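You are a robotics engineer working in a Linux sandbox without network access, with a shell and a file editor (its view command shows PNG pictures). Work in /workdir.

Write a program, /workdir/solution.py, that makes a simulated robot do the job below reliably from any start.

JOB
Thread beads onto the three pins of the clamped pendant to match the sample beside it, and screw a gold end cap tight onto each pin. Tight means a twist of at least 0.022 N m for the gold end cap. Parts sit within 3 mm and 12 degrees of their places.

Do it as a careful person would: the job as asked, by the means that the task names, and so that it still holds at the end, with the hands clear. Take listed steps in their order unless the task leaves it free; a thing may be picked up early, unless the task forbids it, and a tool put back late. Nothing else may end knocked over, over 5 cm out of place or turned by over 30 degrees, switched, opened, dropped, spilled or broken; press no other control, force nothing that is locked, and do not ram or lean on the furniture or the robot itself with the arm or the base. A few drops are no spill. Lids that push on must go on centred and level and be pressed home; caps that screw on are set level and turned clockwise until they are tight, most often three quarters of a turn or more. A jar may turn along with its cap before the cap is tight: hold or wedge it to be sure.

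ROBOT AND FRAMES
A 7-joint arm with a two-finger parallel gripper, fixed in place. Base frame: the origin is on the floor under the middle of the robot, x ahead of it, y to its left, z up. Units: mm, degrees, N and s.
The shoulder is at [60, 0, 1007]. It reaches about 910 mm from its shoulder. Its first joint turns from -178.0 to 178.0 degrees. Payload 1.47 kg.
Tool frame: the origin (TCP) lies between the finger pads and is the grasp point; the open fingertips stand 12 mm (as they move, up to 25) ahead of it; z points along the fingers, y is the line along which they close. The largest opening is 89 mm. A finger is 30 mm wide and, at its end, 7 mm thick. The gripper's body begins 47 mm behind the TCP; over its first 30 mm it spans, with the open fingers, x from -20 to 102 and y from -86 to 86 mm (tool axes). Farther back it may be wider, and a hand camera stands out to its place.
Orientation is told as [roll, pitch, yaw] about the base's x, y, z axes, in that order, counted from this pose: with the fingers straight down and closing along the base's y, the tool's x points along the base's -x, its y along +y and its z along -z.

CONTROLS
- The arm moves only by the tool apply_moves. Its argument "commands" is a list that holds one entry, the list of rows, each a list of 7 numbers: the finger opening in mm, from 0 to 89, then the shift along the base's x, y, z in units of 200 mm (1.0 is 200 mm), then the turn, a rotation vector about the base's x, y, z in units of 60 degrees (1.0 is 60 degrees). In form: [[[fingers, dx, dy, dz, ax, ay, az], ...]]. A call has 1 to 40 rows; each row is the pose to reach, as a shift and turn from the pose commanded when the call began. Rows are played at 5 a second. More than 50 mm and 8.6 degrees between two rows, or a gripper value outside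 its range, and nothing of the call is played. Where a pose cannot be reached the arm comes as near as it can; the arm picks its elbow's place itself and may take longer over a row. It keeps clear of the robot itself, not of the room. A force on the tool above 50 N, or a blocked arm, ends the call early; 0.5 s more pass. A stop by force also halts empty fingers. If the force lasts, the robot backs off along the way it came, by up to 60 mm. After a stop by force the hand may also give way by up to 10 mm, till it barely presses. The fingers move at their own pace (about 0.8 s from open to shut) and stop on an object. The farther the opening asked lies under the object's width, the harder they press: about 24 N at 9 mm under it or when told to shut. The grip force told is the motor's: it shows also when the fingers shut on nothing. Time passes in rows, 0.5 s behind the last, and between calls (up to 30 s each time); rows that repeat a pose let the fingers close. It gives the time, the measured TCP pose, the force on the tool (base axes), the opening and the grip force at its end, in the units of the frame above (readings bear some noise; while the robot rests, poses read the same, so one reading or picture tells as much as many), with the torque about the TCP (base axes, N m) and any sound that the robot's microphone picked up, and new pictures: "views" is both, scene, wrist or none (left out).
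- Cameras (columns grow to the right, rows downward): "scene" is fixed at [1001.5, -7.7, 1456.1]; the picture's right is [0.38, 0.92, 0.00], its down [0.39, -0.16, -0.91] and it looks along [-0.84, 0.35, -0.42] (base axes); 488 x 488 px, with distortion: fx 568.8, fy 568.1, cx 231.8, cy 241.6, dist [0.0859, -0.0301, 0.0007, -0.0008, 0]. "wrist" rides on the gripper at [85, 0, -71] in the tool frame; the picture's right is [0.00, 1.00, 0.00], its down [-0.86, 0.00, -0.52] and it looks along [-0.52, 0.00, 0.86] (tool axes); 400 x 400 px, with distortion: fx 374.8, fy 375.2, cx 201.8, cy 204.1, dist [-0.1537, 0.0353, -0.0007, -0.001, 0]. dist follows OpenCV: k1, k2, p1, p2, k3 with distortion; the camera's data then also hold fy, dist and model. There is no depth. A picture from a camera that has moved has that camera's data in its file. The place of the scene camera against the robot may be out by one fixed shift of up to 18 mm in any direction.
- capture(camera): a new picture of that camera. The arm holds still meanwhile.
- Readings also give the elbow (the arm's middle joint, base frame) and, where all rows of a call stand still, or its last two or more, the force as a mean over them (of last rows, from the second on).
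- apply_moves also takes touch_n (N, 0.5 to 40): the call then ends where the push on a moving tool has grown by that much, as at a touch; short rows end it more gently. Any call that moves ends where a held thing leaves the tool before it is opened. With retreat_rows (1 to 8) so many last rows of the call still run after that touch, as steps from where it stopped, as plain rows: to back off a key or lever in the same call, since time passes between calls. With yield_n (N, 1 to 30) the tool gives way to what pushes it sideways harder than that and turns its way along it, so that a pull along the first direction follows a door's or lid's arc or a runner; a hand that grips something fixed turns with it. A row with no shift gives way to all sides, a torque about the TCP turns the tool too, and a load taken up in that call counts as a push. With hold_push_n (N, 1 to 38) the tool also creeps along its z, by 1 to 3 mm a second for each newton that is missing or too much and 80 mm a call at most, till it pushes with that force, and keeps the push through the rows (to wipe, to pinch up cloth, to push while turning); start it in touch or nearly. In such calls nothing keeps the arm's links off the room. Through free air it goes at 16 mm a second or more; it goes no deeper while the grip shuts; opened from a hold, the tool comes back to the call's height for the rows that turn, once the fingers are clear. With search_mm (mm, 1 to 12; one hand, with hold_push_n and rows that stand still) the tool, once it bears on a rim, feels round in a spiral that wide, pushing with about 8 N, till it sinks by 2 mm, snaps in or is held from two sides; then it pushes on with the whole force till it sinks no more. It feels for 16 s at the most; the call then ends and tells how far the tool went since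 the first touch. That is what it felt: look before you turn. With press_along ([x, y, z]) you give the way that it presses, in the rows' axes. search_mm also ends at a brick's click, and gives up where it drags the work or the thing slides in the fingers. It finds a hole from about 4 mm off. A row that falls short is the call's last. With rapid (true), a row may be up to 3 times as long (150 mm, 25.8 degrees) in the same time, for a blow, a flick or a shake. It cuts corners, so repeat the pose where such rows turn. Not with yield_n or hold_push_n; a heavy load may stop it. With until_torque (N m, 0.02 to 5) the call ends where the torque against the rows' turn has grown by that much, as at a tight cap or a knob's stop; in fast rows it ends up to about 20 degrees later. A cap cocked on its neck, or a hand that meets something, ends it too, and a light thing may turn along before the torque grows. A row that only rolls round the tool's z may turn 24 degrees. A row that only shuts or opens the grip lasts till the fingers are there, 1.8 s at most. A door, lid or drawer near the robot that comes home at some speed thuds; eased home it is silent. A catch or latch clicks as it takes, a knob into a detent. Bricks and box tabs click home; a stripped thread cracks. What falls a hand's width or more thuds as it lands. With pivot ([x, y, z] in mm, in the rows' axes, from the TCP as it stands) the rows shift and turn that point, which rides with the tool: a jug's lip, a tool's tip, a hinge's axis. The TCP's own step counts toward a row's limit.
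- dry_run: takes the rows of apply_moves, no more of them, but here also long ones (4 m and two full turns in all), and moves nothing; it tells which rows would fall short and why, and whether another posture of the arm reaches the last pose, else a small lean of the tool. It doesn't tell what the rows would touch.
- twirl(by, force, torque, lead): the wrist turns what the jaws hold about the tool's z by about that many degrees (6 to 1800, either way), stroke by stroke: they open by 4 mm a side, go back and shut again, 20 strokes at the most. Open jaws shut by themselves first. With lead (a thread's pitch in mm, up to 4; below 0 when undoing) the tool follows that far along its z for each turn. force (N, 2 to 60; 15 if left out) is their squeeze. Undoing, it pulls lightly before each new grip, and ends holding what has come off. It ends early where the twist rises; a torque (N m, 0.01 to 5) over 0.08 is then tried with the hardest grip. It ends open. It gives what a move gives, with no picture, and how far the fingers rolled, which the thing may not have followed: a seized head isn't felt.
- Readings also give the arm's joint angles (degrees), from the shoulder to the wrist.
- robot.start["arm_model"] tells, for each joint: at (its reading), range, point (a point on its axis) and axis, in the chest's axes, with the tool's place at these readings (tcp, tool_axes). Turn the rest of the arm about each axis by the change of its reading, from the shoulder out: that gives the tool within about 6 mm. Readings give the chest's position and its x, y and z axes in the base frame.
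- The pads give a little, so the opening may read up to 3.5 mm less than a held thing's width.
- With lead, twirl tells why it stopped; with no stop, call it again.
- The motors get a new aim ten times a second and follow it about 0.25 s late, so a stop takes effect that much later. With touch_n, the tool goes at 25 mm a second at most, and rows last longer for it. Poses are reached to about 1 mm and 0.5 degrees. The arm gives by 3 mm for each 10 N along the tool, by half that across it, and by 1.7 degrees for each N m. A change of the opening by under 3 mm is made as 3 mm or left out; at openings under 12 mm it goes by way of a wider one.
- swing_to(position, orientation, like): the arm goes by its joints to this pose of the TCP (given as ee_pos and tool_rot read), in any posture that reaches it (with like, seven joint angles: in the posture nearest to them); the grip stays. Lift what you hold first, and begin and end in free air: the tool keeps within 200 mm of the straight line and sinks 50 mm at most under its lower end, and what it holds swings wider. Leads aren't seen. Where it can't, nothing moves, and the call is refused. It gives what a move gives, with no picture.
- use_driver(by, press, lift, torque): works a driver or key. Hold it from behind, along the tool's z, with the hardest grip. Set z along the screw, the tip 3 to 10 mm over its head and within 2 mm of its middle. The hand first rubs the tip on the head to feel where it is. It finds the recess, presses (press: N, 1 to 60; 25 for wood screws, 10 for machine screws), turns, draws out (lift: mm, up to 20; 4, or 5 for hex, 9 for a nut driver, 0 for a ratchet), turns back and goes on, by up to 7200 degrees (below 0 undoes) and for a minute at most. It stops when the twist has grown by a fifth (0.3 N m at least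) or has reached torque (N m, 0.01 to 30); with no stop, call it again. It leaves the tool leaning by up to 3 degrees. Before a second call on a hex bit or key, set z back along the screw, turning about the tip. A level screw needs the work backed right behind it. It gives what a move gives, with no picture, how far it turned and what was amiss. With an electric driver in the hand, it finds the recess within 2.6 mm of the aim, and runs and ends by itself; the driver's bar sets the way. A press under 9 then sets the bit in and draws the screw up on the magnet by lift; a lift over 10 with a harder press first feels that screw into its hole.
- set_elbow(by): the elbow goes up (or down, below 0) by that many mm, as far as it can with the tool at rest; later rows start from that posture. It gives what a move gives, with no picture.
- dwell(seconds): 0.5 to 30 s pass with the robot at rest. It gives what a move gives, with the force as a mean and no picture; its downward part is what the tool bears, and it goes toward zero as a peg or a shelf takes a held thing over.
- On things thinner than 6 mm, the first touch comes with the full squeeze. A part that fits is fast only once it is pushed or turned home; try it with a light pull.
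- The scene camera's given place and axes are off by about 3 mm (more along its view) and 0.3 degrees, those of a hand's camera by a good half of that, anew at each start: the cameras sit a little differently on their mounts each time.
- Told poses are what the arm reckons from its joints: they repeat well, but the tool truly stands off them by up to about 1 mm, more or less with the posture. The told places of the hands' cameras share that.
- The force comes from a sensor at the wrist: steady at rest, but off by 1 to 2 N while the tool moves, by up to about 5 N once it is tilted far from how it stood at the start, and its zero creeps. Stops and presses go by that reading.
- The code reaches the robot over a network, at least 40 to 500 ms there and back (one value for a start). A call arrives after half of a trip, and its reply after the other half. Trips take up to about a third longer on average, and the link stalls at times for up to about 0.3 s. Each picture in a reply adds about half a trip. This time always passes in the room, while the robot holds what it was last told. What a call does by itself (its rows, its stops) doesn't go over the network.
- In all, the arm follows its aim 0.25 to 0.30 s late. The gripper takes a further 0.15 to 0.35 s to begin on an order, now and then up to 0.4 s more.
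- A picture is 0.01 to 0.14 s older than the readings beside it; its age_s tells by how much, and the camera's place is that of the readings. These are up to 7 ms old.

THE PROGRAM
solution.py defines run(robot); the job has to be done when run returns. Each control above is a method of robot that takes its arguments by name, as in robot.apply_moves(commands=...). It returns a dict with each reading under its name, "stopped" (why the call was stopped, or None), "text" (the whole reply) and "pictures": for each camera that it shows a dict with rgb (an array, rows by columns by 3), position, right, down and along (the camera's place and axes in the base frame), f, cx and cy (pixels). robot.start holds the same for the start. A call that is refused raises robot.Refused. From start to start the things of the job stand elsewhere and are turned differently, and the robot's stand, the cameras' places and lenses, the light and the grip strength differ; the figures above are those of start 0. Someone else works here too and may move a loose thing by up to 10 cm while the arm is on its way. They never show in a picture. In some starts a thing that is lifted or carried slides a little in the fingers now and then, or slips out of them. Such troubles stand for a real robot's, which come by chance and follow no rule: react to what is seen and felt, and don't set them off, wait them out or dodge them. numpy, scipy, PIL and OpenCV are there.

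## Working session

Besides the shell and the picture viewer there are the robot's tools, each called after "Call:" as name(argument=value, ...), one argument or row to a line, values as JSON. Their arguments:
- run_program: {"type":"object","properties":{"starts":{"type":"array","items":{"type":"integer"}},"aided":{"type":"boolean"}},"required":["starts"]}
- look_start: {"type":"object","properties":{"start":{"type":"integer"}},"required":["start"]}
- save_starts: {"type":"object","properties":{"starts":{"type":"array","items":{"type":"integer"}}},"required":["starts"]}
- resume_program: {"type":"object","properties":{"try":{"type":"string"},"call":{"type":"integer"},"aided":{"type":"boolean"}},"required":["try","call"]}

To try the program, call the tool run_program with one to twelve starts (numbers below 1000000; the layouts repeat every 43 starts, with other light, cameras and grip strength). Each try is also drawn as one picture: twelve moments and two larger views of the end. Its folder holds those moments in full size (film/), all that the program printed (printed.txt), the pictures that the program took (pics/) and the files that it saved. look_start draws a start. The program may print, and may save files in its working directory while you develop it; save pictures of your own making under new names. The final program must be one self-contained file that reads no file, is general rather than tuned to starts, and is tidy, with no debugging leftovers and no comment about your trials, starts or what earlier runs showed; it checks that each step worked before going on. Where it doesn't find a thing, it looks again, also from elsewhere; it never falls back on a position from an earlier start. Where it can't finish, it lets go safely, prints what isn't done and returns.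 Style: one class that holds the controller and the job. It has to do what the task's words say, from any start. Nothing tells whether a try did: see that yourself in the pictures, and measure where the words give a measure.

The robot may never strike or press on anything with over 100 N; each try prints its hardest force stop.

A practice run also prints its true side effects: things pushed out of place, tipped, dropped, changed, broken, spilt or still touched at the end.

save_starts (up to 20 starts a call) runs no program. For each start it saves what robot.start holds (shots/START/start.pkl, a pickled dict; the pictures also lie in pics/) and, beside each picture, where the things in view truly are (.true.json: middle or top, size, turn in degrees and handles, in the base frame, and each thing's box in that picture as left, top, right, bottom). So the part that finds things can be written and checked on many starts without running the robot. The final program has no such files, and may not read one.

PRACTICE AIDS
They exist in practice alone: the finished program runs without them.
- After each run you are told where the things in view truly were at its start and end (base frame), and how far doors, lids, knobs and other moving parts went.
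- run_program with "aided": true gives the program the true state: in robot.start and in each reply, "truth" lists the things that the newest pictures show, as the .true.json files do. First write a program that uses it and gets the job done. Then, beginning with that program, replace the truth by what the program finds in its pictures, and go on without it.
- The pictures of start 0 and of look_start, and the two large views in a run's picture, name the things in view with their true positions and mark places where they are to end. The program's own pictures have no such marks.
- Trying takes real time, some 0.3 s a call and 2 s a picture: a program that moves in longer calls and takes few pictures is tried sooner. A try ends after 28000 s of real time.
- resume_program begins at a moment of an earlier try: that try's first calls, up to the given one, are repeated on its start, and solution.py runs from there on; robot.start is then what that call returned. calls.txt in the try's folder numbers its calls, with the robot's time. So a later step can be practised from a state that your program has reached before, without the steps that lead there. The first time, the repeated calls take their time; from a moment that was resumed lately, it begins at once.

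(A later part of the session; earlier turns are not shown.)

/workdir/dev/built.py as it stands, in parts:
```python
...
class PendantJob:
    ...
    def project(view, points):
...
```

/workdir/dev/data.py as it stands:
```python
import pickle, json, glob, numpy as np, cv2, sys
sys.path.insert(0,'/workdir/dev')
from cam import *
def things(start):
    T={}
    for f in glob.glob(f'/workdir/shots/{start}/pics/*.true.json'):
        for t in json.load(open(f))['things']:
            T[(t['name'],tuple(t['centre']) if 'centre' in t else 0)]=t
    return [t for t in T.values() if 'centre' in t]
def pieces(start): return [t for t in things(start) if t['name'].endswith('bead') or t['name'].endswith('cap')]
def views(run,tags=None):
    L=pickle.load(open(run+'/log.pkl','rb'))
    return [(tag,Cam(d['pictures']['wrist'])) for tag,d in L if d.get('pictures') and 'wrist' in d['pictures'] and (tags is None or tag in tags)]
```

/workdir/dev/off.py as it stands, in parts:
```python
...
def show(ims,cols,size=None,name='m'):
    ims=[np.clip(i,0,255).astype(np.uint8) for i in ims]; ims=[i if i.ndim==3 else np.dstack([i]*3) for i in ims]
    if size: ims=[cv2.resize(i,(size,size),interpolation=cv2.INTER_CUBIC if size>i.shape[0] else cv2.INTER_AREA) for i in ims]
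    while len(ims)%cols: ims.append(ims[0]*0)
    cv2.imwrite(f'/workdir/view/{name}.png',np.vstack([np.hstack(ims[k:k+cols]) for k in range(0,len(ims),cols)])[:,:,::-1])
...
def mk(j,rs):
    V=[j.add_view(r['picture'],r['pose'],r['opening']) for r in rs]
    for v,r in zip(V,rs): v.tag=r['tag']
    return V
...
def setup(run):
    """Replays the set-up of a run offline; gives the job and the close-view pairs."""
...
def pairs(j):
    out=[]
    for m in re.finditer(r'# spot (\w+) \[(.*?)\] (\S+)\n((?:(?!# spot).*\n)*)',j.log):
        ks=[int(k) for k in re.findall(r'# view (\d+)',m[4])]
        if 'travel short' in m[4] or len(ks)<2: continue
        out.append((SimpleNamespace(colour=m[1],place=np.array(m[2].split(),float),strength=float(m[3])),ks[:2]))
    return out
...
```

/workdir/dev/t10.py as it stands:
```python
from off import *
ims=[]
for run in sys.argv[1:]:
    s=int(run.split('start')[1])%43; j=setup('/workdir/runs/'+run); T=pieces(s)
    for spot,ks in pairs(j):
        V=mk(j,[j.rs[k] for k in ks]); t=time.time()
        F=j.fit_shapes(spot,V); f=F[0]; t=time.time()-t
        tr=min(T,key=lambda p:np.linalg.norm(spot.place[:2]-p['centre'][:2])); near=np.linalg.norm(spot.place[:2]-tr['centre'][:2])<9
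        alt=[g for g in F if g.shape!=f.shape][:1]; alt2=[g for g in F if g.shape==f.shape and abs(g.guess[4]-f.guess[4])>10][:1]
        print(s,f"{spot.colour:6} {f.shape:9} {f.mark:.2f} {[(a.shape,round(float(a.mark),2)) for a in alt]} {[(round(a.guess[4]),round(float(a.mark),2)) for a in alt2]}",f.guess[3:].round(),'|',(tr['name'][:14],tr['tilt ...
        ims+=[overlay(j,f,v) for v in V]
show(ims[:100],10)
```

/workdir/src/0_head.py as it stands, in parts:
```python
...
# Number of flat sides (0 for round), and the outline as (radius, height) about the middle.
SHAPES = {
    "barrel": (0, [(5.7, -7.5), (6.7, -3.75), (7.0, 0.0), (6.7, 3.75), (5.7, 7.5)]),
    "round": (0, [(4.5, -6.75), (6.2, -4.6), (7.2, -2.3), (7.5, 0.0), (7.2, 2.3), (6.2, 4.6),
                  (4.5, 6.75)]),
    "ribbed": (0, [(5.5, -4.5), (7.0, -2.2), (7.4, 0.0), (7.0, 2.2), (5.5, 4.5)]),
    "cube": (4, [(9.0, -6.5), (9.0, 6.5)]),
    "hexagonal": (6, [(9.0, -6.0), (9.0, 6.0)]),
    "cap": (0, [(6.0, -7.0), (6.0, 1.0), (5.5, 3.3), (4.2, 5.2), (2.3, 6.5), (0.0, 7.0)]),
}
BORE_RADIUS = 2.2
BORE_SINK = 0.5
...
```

View /workdir/start0/pics/000_scene.png

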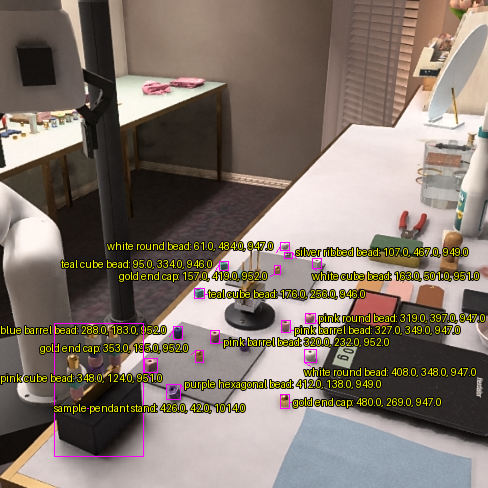

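```bash
cd /workdir; python - <<'E'
import re
s=open('src/0_head.py').read()
a=s.index('SHAPES = {'); b=s.index('BORE_RADIUS')
s=s[:a]+'''SHAPES = {
    "barrel": (0, [(5.9, -7.4), (6.6, -3.7), (6.8, 0.0), (6.6, 3.7), (5.9, 7.4)]),
    "round": (0, [(5.6, -6.75), (6.9, -4.5), (7.7, -2.25), (8.0, 0.0), (7.7, 2.25), (6.9, 4.5),
                  (5.6, 6.75)]),
    "ribbed": (0, [(5.8, -4.5), (7.0, -2.2), (7.4, 0.0), (7.0, 2.2), (5.8, 4.5)]),
    "cube": (4, [(8.8, -6.3), (8.8, 6.3)]),
    "hexagonal": (6, [(8.3, -6.0), (8.3, 6.0)]),
    "cap": (0, [(6.0, -7.1), (6.0, 1.6), (5.6, 3.7), (4.3, 5.5), (2.3, 6.7), (0.0, 7.1)]),
}
'''+s[b:]
open('src/0_head.py','w').write(s)
E
cd dev; python t10.py 016_start2 016_start40 016_start39
```

```text
2 purple hexagonal 0.77 [('cube', 0.73)] [(18, 0.63)] [ 0.  0. 16.] | ('purple hexagon', 0, -105.0, array([1.7, 0.3, 1.6])) 0.8
2 blue   barrel    0.99 [('round', 0.71)] [(14, 0.81)] [0. 0. 0.] | ('blue barrel be', 0, 108.0, array([2.1, 0.3, 2.2])) 0.8
2 gold   cap       0.69 [] [(90, 0.52)] [0. 0. 0.] | ('gold end cap', 0, -4.0, array([1.3, 0.9, 2.7])) 0.3
2 gold   cap       0.79 [] [(14, 0.67)] [0. 0. 0.] | ('gold end cap', 0, 28.0, array([1.7, 0.2, 2.1])) 0.3
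2 purple round     1.00 [('barrel', 0.79)] [(14, 0.92)] [0. 0. 0.] |  0.8
2 pale   round     0.87 [('hexagonal', 0.8)] [(14, 0.78)] [0. 0. 0.] | ('white round be', 0, -92.0, array([ 1.4, -0.3,  1.3])) 1.0
2 pink   barrel    1.00 [('round', 0.78)] [(17, 0.88)] [0. 0. 0.] | ('pink barrel be', 0, -179.0, array([ 2.1, -0.2,  1.7])) 0.8
2 teal   cube      0.98 [('barrel', 0.78)] [(14, 0.82)] [ 0.  0. 71.] | ('teal cube bead', 0, -155.0, array([1.8, 0.7, 1.9])) 0.8
2 pink   barrel    0.96 [('round', 0.75)] [(14, 0.79)] [0. 0. 0.] | ('pink barrel be', 0, 180.0, array([1.4, 0.1, 2.2])) 0.8
2 teal   barrel    1.07 [('round', 0.69)] [(14, 0.77)] [0. 0. 0.] | ('teal barrel be', 0, -20.0, array([ 1.4, -0.1,  2.2])) 0.8
2 gold   cap       0.22 [] [(90, 0.21)] [0. 0. 0.] |  0.3
2 gold   cap       0.81 [] [(14, 0.59)] [0. 0. 0.] | ('gold end cap', 0, 63.0, array([ 1.8, -0.1,  1.9])) 0.3
2 teal   cube      0.90 [('barrel', 0.75)] [(14, 0.73)] [ 0.  0. 77.] | ('teal cube bead', 0, 126.0, array([2.6, 0.5, 1.8])) 0.8
2 gold   cap       0.27 [] [(0, 0.25)] [135.  90.   0.] |  0.3
2 pale   cube      0.91 [('hexagonal', 0.67)] [(14, 0.77)] [ 0.  0. 14.] | ('white cube bea', 0, -34.0, array([2.2, 0. , 2.3])) 1.0
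2 pale   round     0.79 [('hexagonal', 0.63)] [(14, 0.75)] [0. 0. 0.] | ('white round be', 0, -78.0, array([1.4, 0.1, 1.8])) 1.0
2 pale   ribbed    0.68 [('barrel', 0.63)] [(14, 0.62)] [0. 0. 0.] | ('silver ribbed ', 0, -78.0, array([-1.3,  0.4,  6.3])) 0.9
40 pink   cube      0.92 [('hexagonal', 0.65)] [(90, 0.69)] [ 0.  0. 62.] | ('pink cube bead', 0, -72.0, array([-1.1,  1.2,  2.1])) 0.8
40 gold   cap       0.63 [] [(44, 0.56)] [360.  90.   0.] | ('gold end cap', 90, 92.0, array([-0.3,  0.7,  0.8])) 0.3
40 gold   cap       0.82 [] [(14, 0.7)] [0. 0. 0.] | ('gold end cap', 0, 170.0, array([-0.1,  0.2,  2.1])) 0.3
40 pale   round     0.76 [('hexagonal', 0.69)] [(14, 0.73)] [0. 0. 0.] | ('white round be', 0, 131.0, array([-0.7,  0.8,  1.5])) 1.0
40 teal   cube      1.05 [('round', 0.75)] [(14, 0.85)] [ 0.  0. 68.] | ('teal cube bead', 0, -66.0, array([-0.2,  0.9,  2. ])) 0.8
40 purple round     1.00 [('barrel', 0.8)] [(14, 0.92)] [0. 0. 0.] |  0.8
40 blue   barrel    0.86 [('round', 0.66)] [(14, 0.8)] [0. 0. 0.] | ('blue barrel be', 0, 7.0, array([0.5, 0.7, 2.3])) 0.8
40 pink   barrel    0.98 [('round', 0.77)] [(14, 0.83)] [0. 0. 0.] | ('pink barrel be', 0, 66.0, array([0.1, 0.4, 1.6])) 0.8
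40 pink   round     0.84 [('hexagonal', 0.81)] [(14, 0.84)] [0. 0. 0.] | ('pink round bea', 0, -69.0, array([-0.2,  0.9,  1.7])) 0.8
40 pale   cube      0.52 [('hexagonal', 0.4)] [(0, 0.48)] [159.  90.   0.] | ('white cube bea', 90, 69.0, array([0.4, 0.2, 0.6])) 0.9
40 pink   barrel    0.92 [('round', 0.64)] [(14, 0.75)] [0. 0. 0.] | ('pink barrel be', 0, -69.0, array([-0.2,  1.6,  2.3])) 0.8
40 teal   barrel    1.05 [('round', 0.8)] [(14, 0.86)] [0. 0. 0.] |  0.8
40 gold   cap       0.79 [] [(14, 0.67)] [0. 0. 0.] | ('gold end cap', 0, -89.0, array([0.7, 0.6, 1.3])) 0.3
40 pale   hexagonal 0.17 [('cube', 0.13)] [(90, 0.11)] [183.  41.  39.] |  0.9
40 teal   cube      0.95 [('barrel', 0.72)] [(15, 0.88)] [ 0.  0. 66.] | ('teal cube bead', 0, -69.0, array([0.3, 0.9, 2.4])) 0.8
40 pale   round     0.75 [('hexagonal', 0.68)] [(14, 0.67)] [0. 0. 0.] | ('white round be', 0, 105.0, array([0.7, 0.3, 1.7])) 1.0
40 pale   barrel    0.59 [('round', 0.58)] [(22, 0.59)] [0. 0. 0.] | ('silver ribbed ', 0, 57.0, array([ 0.8,  0.4, -0.1])) 1.0
39 gold   cap       0.75 [] [(14, 0.6)] [0. 0. 0.] | ('gold end cap', 0, -73.0, array([1.7, 1.3, 1.6])) 0.3
39 purple hexagonal 0.80 [('cube', 0.76)] [(14, 0.68)] [ 0.  0. 42.] | ('purple hexagon', 0, 41.0, array([1.1, 2.5, 2.2])) 0.8
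39 pink   cube      0.92 [('barrel', 0.65)] [(14, 0.83)] [ 0.  0. 18.] | ('pink cube bead', 0, -25.0, array([2.3, 1.7, 3.1])) 0.8
39 gold   cap       0.73 [] [(14, 0.6)] [0. 0. 0.] | ('gold end cap', 0, -45.0, array([1.8, 1.2, 2.5])) 0.3
39 pale   ribbed    0.12 [('round', 0.1)] [(0, 0.08)] [104.  90.   0.] |  1.0
39 blue   barrel    1.03 [('round', 0.67)] [(14, 0.73)] [0. 0. 0.] | ('blue barrel be', 0, 54.0, array([2. , 1.4, 3.9])) 0.8
39 purple round     1.04 [('cube', 0.73)] [(14, 0.89)] [0. 0. 0.] |  0.8
39 pale   ribbed    0.10 [('round', 0.06)] [(50, 0.04)] [104.  90.   0.] | ('white round be', 0, -66.0, array([ 5.6, -0.6, -5. ])) 1.0
39 teal   cube      0.64 [('hexagonal', 0.48)] [(0, 0.59)] [45. 90.  0.] | ('teal cube bead', 90, 134.0, array([1.3, 1.8, 2.2])) 0.8
39 pink   round     0.72 [('cube', 0.6)] [(0, 0.49)] [63. 90.  0.] | ('pink round bea', 90, -27.0, array([2. , 1.6, 2.2])) 0.8
39 pale   cube      0.88 [('hexagonal', 0.57)] [(14, 0.73)] [ 0.  0. 50.] | ('white cube bea', 0, 6.0, array([2.9, 1.4, 2.4])) 1.0
39 teal   barrel    0.93 [('round', 0.57)] [(14, 0.71)] [0. 0. 0.] |  0.8
39 gold   cap       0.79 [] [(14, 0.55)] [0. 0. 0.] | ('gold end cap', 0, -34.0, array([2.4, 1.8, 1.7])) 0.3
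39 pink   barrel    1.01 [('round', 0.73)] [(14, 0.66)] [0. 0. 0.] | ('pink barrel be', 0, 112.0, array([1.9, 1.8, 3.7])) 0.8
39 pale   round     0.78 [('ribbed', 0.68)] [(14, 0.63)] [0. 0. 0.] | ('white round be', 0, -76.0, array([2.3, 1.2, 1.6])) 0.9
39 pale   ribbed    0.66 [('barrel', 0.61)] [(14, 0.63)] [0. 0. 0.] | ('silver ribbed ', 0, -153.0, array([1.6, 2.3, 3.1])) 0.9
39 teal   cube      0.81 [('barrel', 0.71)] [(14, 0.7)] [ 0.  0. 79.] | ('teal cube bead', 0, 125.0, array([1.5, 1.9, 2.9])) 0.8
```

View /workdir/view/m.png

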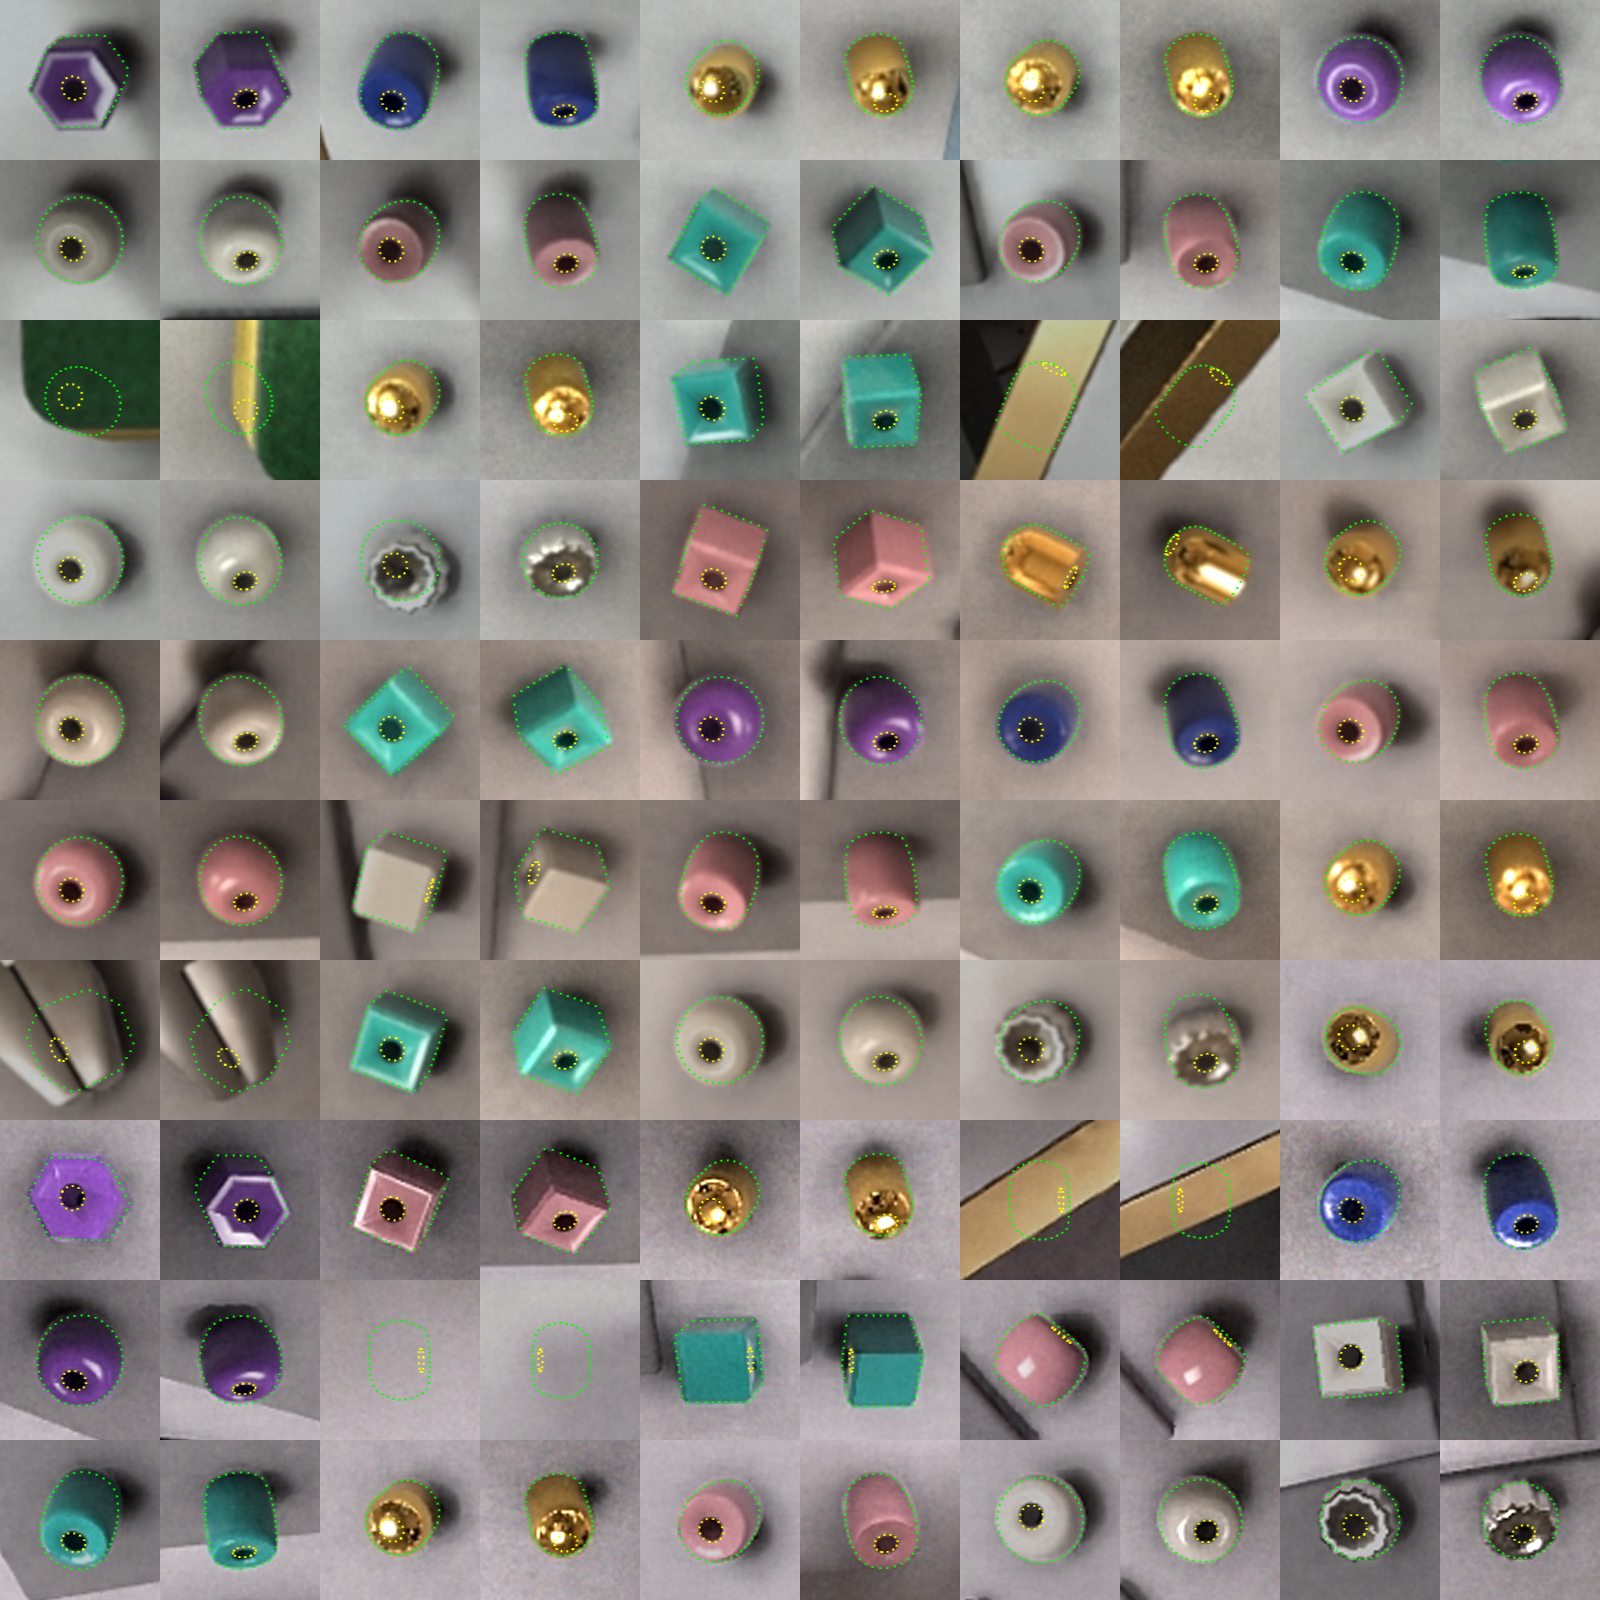

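```bash
cd /workdir/dev; cat > t12.py <<'E'
from off import *
ims=[]
for run in ('016_start2','016_start40','016_start39'):
    s=int(run.split('start')[1])%43; j=setup('/workdir/runs/'+run); T=pieces(s)
    for spot,ks in pairs(j):
        tr=min(T,key=lambda p:np.linalg.norm(spot.place[:2]-p['centre'][:2]))
        if np.linalg.norm(spot.place[:2]-tr['centre'][:2])<9 and tr['name'].split()[1] in('hexagonal','ribbed'):
            for v in mk(j,[j.rs[k] for k in ks]):
                im=cv2.getRectSubPix(v.rgb,(60,60),tuple(map(float,j.project(v,spot.place-[0,0,3])))); ims.append(im*200/np.percentile(im,97))
    for v in mk(j,[r for r in j.rs if 'side_views' in r['tag']]):
        c=j.project(v,j.model.place+[0,0,105]); im=cv2.getRectSubPix(v.rgb,(230,230),tuple(map(float,c))); ims.append(im*200/np.percentile(im,97))
show(ims,4,380)
E
python t12.py
```

```text
(no output)
```

View /workdir/view/m.png

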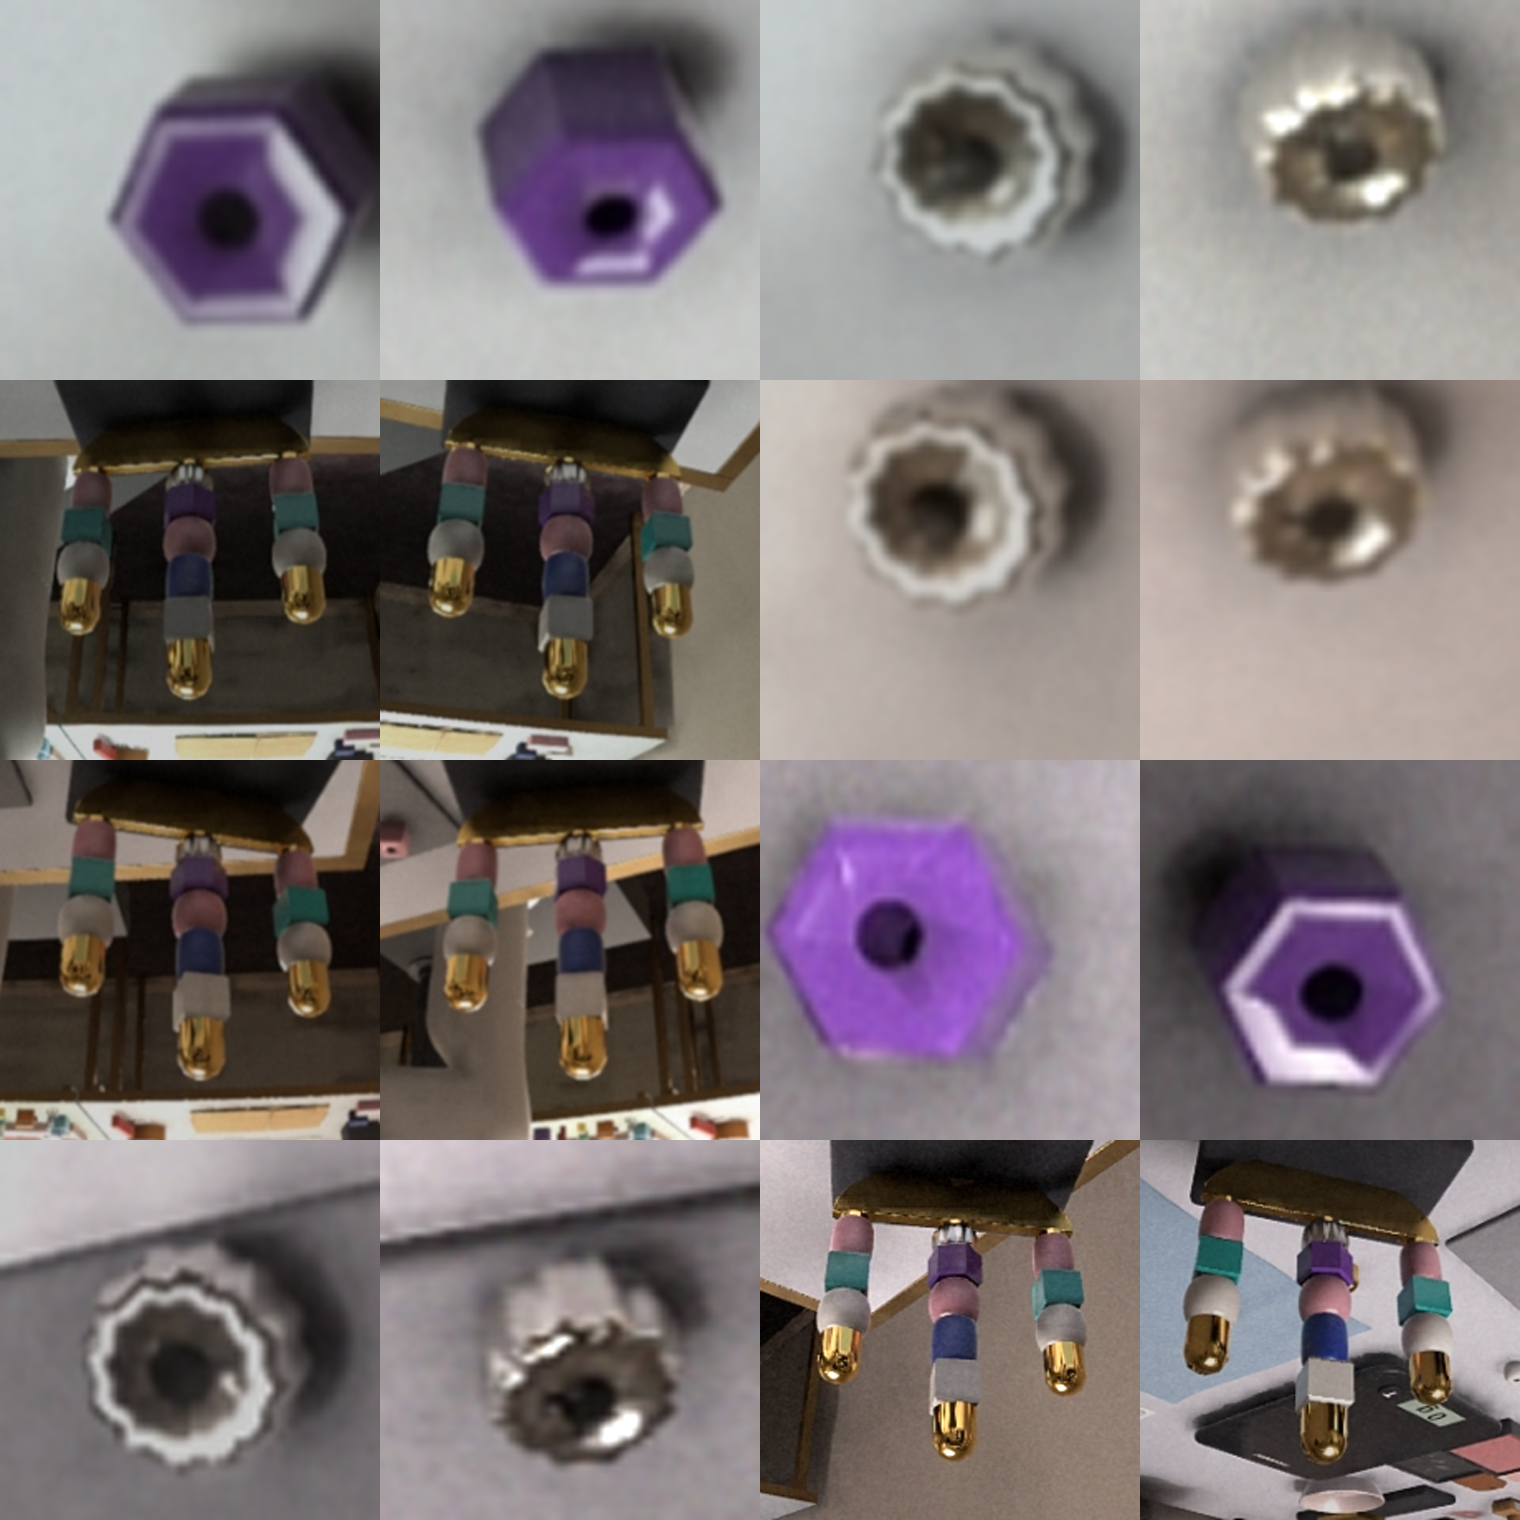

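```bash
cd /workdir; cat dev/lib0.py dev/e5.py dev/e7.py dev/e8.py | cut -c1-220; cut -c1-260 runs/012_start0/printed.txt | tail -25; cut -c1-260 runs/009_start0/printed.txt | tail -22
```

```text
import pickle, json, time
import numpy as np, cv2
from scipy.spatial.transform import Rotation as Rot
R0=np.diag([-1.,1.,-1.])
def rpy2R(rpy): return Rot.from_euler('xyz',rpy,degrees=True).as_matrix()@R0
def ori(h,lean=0):
    # h: azimuth of tool x (camera side); lean>0: camera comes over the fingertips
    return rpy2R([0,lean,h+180])
class B:
    def __init__(s,robot):
        s.r=robot; s.log=[]; s.take(robot.start); s.g=float(robot.start['gripper_width']) if robot.start['gripper_force']<3 else 0.
        s.g=min(s.g,89.)
    def take(s,d,tag=''):
        s.log.append((tag,d))
        if 'ee_pos' not in d: return d
        s.d=d; s.p=np.array(d['ee_pos'],float); s.R=rpy2R(d['tool_rot'])
        if getattr(s,'quiet',False): return d
        print(len(s.log)-1,tag,'|',d['text'].replace('\n','; ').split('chest position')[0][:1200] if getattr(s,'verbose',False) else (d['clock'],d['ee_pos'],d['tool_rot'],d['contact_force'],d['wrist_torque'],d['gripper_w
        if getattr(s,'verbose',False): print('    ',d['text'].split('chest axes')[-1].split('\n')[1:], d['stopped'])
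        return d
    def go(s,p=None,R=None,g=None,step=40.,astep=8.,hold=0,tag='',**kw):
        dp=np.zeros(3) if p is None else np.array(p,float)-s.p
        rv=np.zeros(3) if R is None else Rot.from_matrix(R@s.R.T).as_rotvec(degrees=True)
        return s.by(dp,rv,g,step,astep,hold,tag,**kw)
    def by(s,dp=(0,0,0),rv=(0,0,0),g=None,step=40.,astep=8.,hold=0,tag='',**kw):
        if g is not None: s.g=g
        dp=np.array(dp,float); rv=np.array(rv,float)
        n=int(max(1,np.ceil(np.linalg.norm(dp)/step),np.ceil(np.linalg.norm(rv)/astep)))
        rows=[[s.g,*(dp*k/n/200),*(rv*k/n/60)] for k in range(1,n+1)]
        rows+= [rows[-1]]*hold
        return s.take(s.r.apply_moves(commands=[[[float(x) for x in r] for r in rows]],**kw),tag)
    def look(s,T,h,dist,lean=0,tag='look',g=None):
        R=ori(h,lean)
        cam=np.array([85,0,-71.]); al=np.array([-0.515,0,0.857])
        p=np.array(T,float)-R@(cam+al*dist)
        return s.go(p,R,g=g,hold=2,views='wrist',tag=tag)
    def save(s):
        pickle.dump(s.log,open('log.pkl','wb'))
def run(robot):
    b=B(robot)
    L=np.array([294.2,288.2,1057.7])
    def thread(tag,hb=26,off=(0,0,0)):
        b.go(L+[0,0,hb+4]+np.array(off),ori(45),hold=1,tag='over',views='wrist')
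        d=b.by([0,0,-14],step=2,touch_n=5,tag='   down')
        if d['stopped']:
            b.verbose=True
            d=b.by(hold=2,hold_push_n=4,search_mm=3,tag='search')
            b.verbose=False
        d=b.by([0,0,-45],step=4,touch_n=3,tag='   seat',views='wrist')
        b.by(g=22,hold=2,tag='open')
        b.by([0,0,1125-b.p[2]],views='wrist',tag='up')
    thread('barrel')
    b.go([176,256,1125],ori(52),g=26)
    b.go([176,256,966],hold=1,views='wrist')
    b.go(g=0,hold=1,tag='shut')
    b.by([0,0,160],tag='lift')
    thread('cube',off=(2,1.5,0))
    b.go([408,348,1125],ori(45),g=26)
    b.go([408,348,966],hold=1,views='wrist')
    b.go(g=9,hold=1,tag='shut')
    b.by([0,0,160],tag='lift')
    thread('round')
    b.go([353,195,1125],ori(45),g=26)
    b.go([353,195,972],hold=1,views='wrist')
    b.go(g=0,hold=1,tag='shut')
    b.by([0,0,160],tag='lift')
    b.go(L+[0,0,27+4],ori(45),hold=1,tag='over',views='wrist')
    b.verbose=True
    d=b.by([0,0,-14],step=1.5,touch_n=3,tag='   down',views='wrist')
    b.save()
def run(robot):
    b=B(robot); b.g=0
    def cap():
        t=[t for t in b.d.get('truth',[]) if 'cap' in t['name'] and t['centre'][2]>1000]
        return [(x['centre'],x['yaw'],x['tilt'],x['foot_top_z']) for x in t]
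    print(cap())
    tot=0
    for stroke in range(5):
        for k in range(4 if stroke==0 else 8):
            b.by(rv=[0,0,-30],astep=15,hold=0,tag='turn %d'%(tot+30),views='wrist' if k%4==3 else 'none'); tot+=30
            print('      ',cap(), [l for l in b.d['text'].split('\n') if 'sound' in l or 'heard' in l])
        b.by(g=20,tag='open')
        b.by(rv=[0,0,120],astep=20); b.by(rv=[0,0,120],astep=20,views='wrist')
        print('      ',cap())
        b.by(g=0,tag='shut')
    b.save()
def run(robot):
    b=B(robot); b.g=0
    def cap():
        t=[t for t in b.d.get('truth',[]) if 'cap' in t['name'] and t['centre'][2]>1000]
        return [(x['centre'],x['yaw'],x['tilt']) for x in t]
    print(cap())
    tot=1050
    for k in range(22):
        s=3 if k<15 else 8
        tot+=s
        b.by(rv=[0,0,-s],astep=15,hold=0,tag='turn %d'%(tot))
        print('      ',cap(), [l for l in b.d['text'].split('\n') if l.split(':')[0] not in ('clock','ee_pos','tool_rot','contact_force','wrist_torque','gripper_width','gripper_force','joint angles','elbow','chest positi
    b.by(g=20)
    b.by([0,0,40],views='wrist')
    b.save()
       [([294.0, 289.0, 1059.0], -49.0, 0)] []
12 turn 1086 | (165.5, [293.9, 288.3, 1081.0], [0.2, 0.1, 99.3], [0.1, 0.0, 0.7], [0.01, -0.01, 0.12], 12.4, 23.5, None)
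       [([294.0, 288.0, 1059.0], -49.0, 0)] []
13 turn 1089 | (166.3, [293.9, 288.1, 1081.0], [0.0, -0.4, 96.4], [-0.3, -0.3, 0.7], [-0.01, 0.0, 0.1], 12.4, 23.9, None)
       [([294.0, 289.0, 1059.0], -49.0, 0)] []
14 turn 1092 | (168.0, [293.8, 288.2, 1081.0], [-0.1, -0.1, 93.3], [0.0, -0.2, 0.4], [0.01, 0.0, 0.1], 12.4, 24.2, None)
       [([294.0, 288.0, 1059.0], -49.0, 0)] []
15 turn 1095 | (168.8, [293.8, 288.2, 1081.0], [-0.1, -0.1, 90.4], [0.0, -0.6, -0.3], [0.0, 0.01, 0.09], 12.4, 24.0, None)
       [([294.0, 289.0, 1059.0], -49.0, 0)] []
16 turn 1103 | (169.7, [293.9, 288.2, 1081.1], [0.0, 0.0, 82.2], [-0.5, -0.1, 0.2], [-0.01, 0.0, 0.04], 12.4, 23.5, None)
       [([294.0, 289.0, 1059.0], -49.0, 0)] []
17 turn 1111 | (170.5, [293.9, 288.3, 1081.1], [0.0, 0.1, 74.2], [-0.3, 0.1, 0.1], [0.0, 0.0, 0.02], 12.4, 24.1, None)
       [([294.0, 289.0, 1059.0], -49.0, 0)] []
18 turn 1119 | (171.4, [294.0, 288.5, 1081.1], [0.0, 0.1, 66.4], [0.3, 0.1, 0.3], [0.0, -0.01, 0.03], 12.4, 23.2, None)
       [([294.0, 288.0, 1059.0], -49.0, 0)] []
19 turn 1127 | (172.2, [294.1, 288.5, 1081.0], [0.0, 0.2, 58.4], [0.1, -0.1, 0.1], [0.01, -0.03, 0.11], 12.4, 23.5, None)
       [([294.0, 288.0, 1059.0], -49.0, 0)] []
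20 turn 1135 | (173.1, [294.2, 288.6, 1081.0], [0.0, 0.2, 50.2], [-0.1, -0.1, 0.2], [0.01, -0.03, 0.11], 12.4, 23.7, None)
       [([294.0, 288.0, 1059.0], -49.0, 0)] []
21 turn 1143 | (174.0, [293.8, 288.2, 1081.1], [0.0, 0.0, 42.3], [-1.0, -0.9, -1.9], [0.0, 0.04, 0.06], 12.4, 24.5, None)
       [([294.0, 289.0, 1059.0], -49.0, 0)] []
22 turn 1151 | (174.9, [293.7, 288.2, 1081.2], [-0.1, 0.0, 34.3], [0.0, -1.6, -1.1], [0.01, -0.02, 0.04], 12.4, 24.6, None)
       [([294.0, 289.0, 1059.0], -49.0, 0)] []
23  | (176.9, [294.1, 288.6, 1081.5], [-0.1, 0.0, 34.3], [-0.1, 0.1, 0.8], [0.01, -0.03, 0.0], 19.6, 0.1, None)
24  | (177.8, [294.2, 287.3, 1121.2], [-0.1, -0.2, 34.3], [-0.1, 0.2, 0.7], [-0.02, -0.03, -0.01], 19.6, 0.0, None)
11    down | (54.2, [296.0, 289.9, 1086.4], [0.1, 0.3, -135.0], [-0.5, -0.6, -0.3], [0.0, 0.0, -0.01], 18.4, 24.1, "stopped in row 4: the force on the tool changed by as much as was asked; the commanded pose now lies on the row's line, as far along as the tool
12 search | clock: 60.0; ee_pos: [295.7, 289.6, 1054.7]; tool_rot: [0.1, 0.4, -135.0]; contact_force: [0.1, -0.1, 0.5]; mean force: [-0.43, -0.66, 0.98]; wrist_torque: [0.02, -0.01, -0.01]; gripper_width: 18.4; gripper_force: 24.4; joint angles: [65.5, -21.4, 
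     ['stopped in row 3: it sank and bears again, or is held from two sides; the commanded pose is now the measured one'] stopped in row 3: it sank and bears again, or is held from two sides; the commanded pose is now the measured one
13    seat | (61.1, [295.8, 289.7, 1054.7], [0.1, 0.4, -135.0], [0.0, -0.1, 0.8], [0.02, 0.0, -0.01], 18.4, 24.1, "stopped in row 2: the force on the tool changed by as much as was asked; the commanded pose now lies on the row's line, as far along as the tool 
14 open | (62.8, [295.8, 289.6, 1054.8], [0.0, 0.4, -135.0], [0.3, -0.7, 0.3], [0.05, 0.0, -0.01], 21.2, 0.0, None)
15 up | (64.1, [295.3, 289.6, 1125.2], [0.1, 0.5, -135.1], [0.0, -0.1, 0.0], [0.02, -0.01, -0.02], 21.6, 0.0, None)
16  | (66.3, [408.1, 348.2, 1124.6], [0.0, 0.2, -135.0], [0.0, -0.1, 0.2], [0.03, -0.01, -0.01], 25.6, 0.1, None)
17  | (68.8, [408.7, 348.2, 965.8], [0.0, 0.2, -135.1], [0.0, -0.2, 0.1], [0.04, -0.02, -0.01], 25.6, 0.0, None)
18 shut | (70.3, [408.6, 348.3, 965.9], [0.0, 0.2, -135.1], [-0.1, -0.2, 0.2], [0.04, -0.02, -0.01], 14.8, 12.2, None)
19 lift | (71.8, [408.2, 348.3, 1125.5], [0.0, 0.1, -135.0], [0.0, 0.1, -0.4], [0.0, -0.02, -0.01], 14.8, 12.3, None)
20 over | (73.5, [294.2, 287.7, 1088.2], [0.0, 0.2, -135.0], [0.0, 0.1, 0.2], [0.0, -0.01, -0.02], 14.8, 12.2, None)
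21    down | (75.6, [294.5, 288.5, 1074.1], [0.0, 0.2, -135.1], [-0.1, -0.2, 0.3], [0.03, -0.02, -0.01], 14.8, 11.9, None)
22    seat | (77.1, [294.5, 288.8, 1063.4], [0.0, 0.2, -135.0], [0.0, 0.0, 0.6], [0.0, -0.01, -0.01], 14.4, 11.8, "stopped in row 5: the force on the tool changed by as much as was asked; the commanded pose now lies on the row's line, as far along as the tool 
23 open | (78.9, [294.3, 288.4, 1063.5], [0.0, 0.2, -135.0], [0.0, 0.1, 0.4], [-0.01, -0.01, -0.01], 22.0, 0.0, None)
24 up | (79.9, [294.6, 287.3, 1124.8], [0.0, 0.2, -135.1], [0.1, 0.2, 0.2], [-0.01, 0.0, -0.01], 22.0, 0.0, None)
25  | (81.2, [352.4, 195.7, 1125.1], [0.0, -0.2, -134.9], [-0.3, 0.3, 0.4], [-0.02, -0.06, -0.02], 25.9, 0.0, None)
26  | (82.9, [353.4, 195.0, 972.4], [0.1, -0.3, -135.0], [-0.1, -0.1, 0.3], [0.04, -0.02, -0.01], 25.9, 0.1, None)
27 shut | (84.6, [353.4, 195.0, 972.4], [0.1, -0.2, -135.0], [0.0, -0.2, 0.4], [0.05, -0.01, -0.01], 12.4, 23.4, None)
28 lift | (86.1, [353.2, 195.2, 1132.2], [0.1, -0.2, -135.0], [-0.4, -0.2, 0.0], [0.04, -0.06, -0.01], 12.4, 23.7, None)
29 over | (87.6, [294.3, 288.1, 1088.4], [-0.1, -0.2, -134.7], [-0.1, 0.1, 0.1], [0.0, -0.03, -0.01], 12.4, 24.0, None)
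30    down | clock: 89.7; ee_pos: [294.7, 288.6, 1081.6]; tool_rot: [-0.1, -0.2, -134.7]; contact_force: [-0.1, 0.3, 0.7]; wrist_torque: [0.02, -0.05, -0.01]; gripper_width: 12.4; gripper_force: 24.1; joint angles: [63.4, -20.8, -10.2, 118.5, -3.5, 82.2, 9.1];
     ["stopped in row 7: the force on the tool changed by as much as was asked; the commanded pose now lies on the row's line, as far along as the tool got"] stopped in row 7: the force on the tool changed by as much as was asked; the commanded pose now lies o
```

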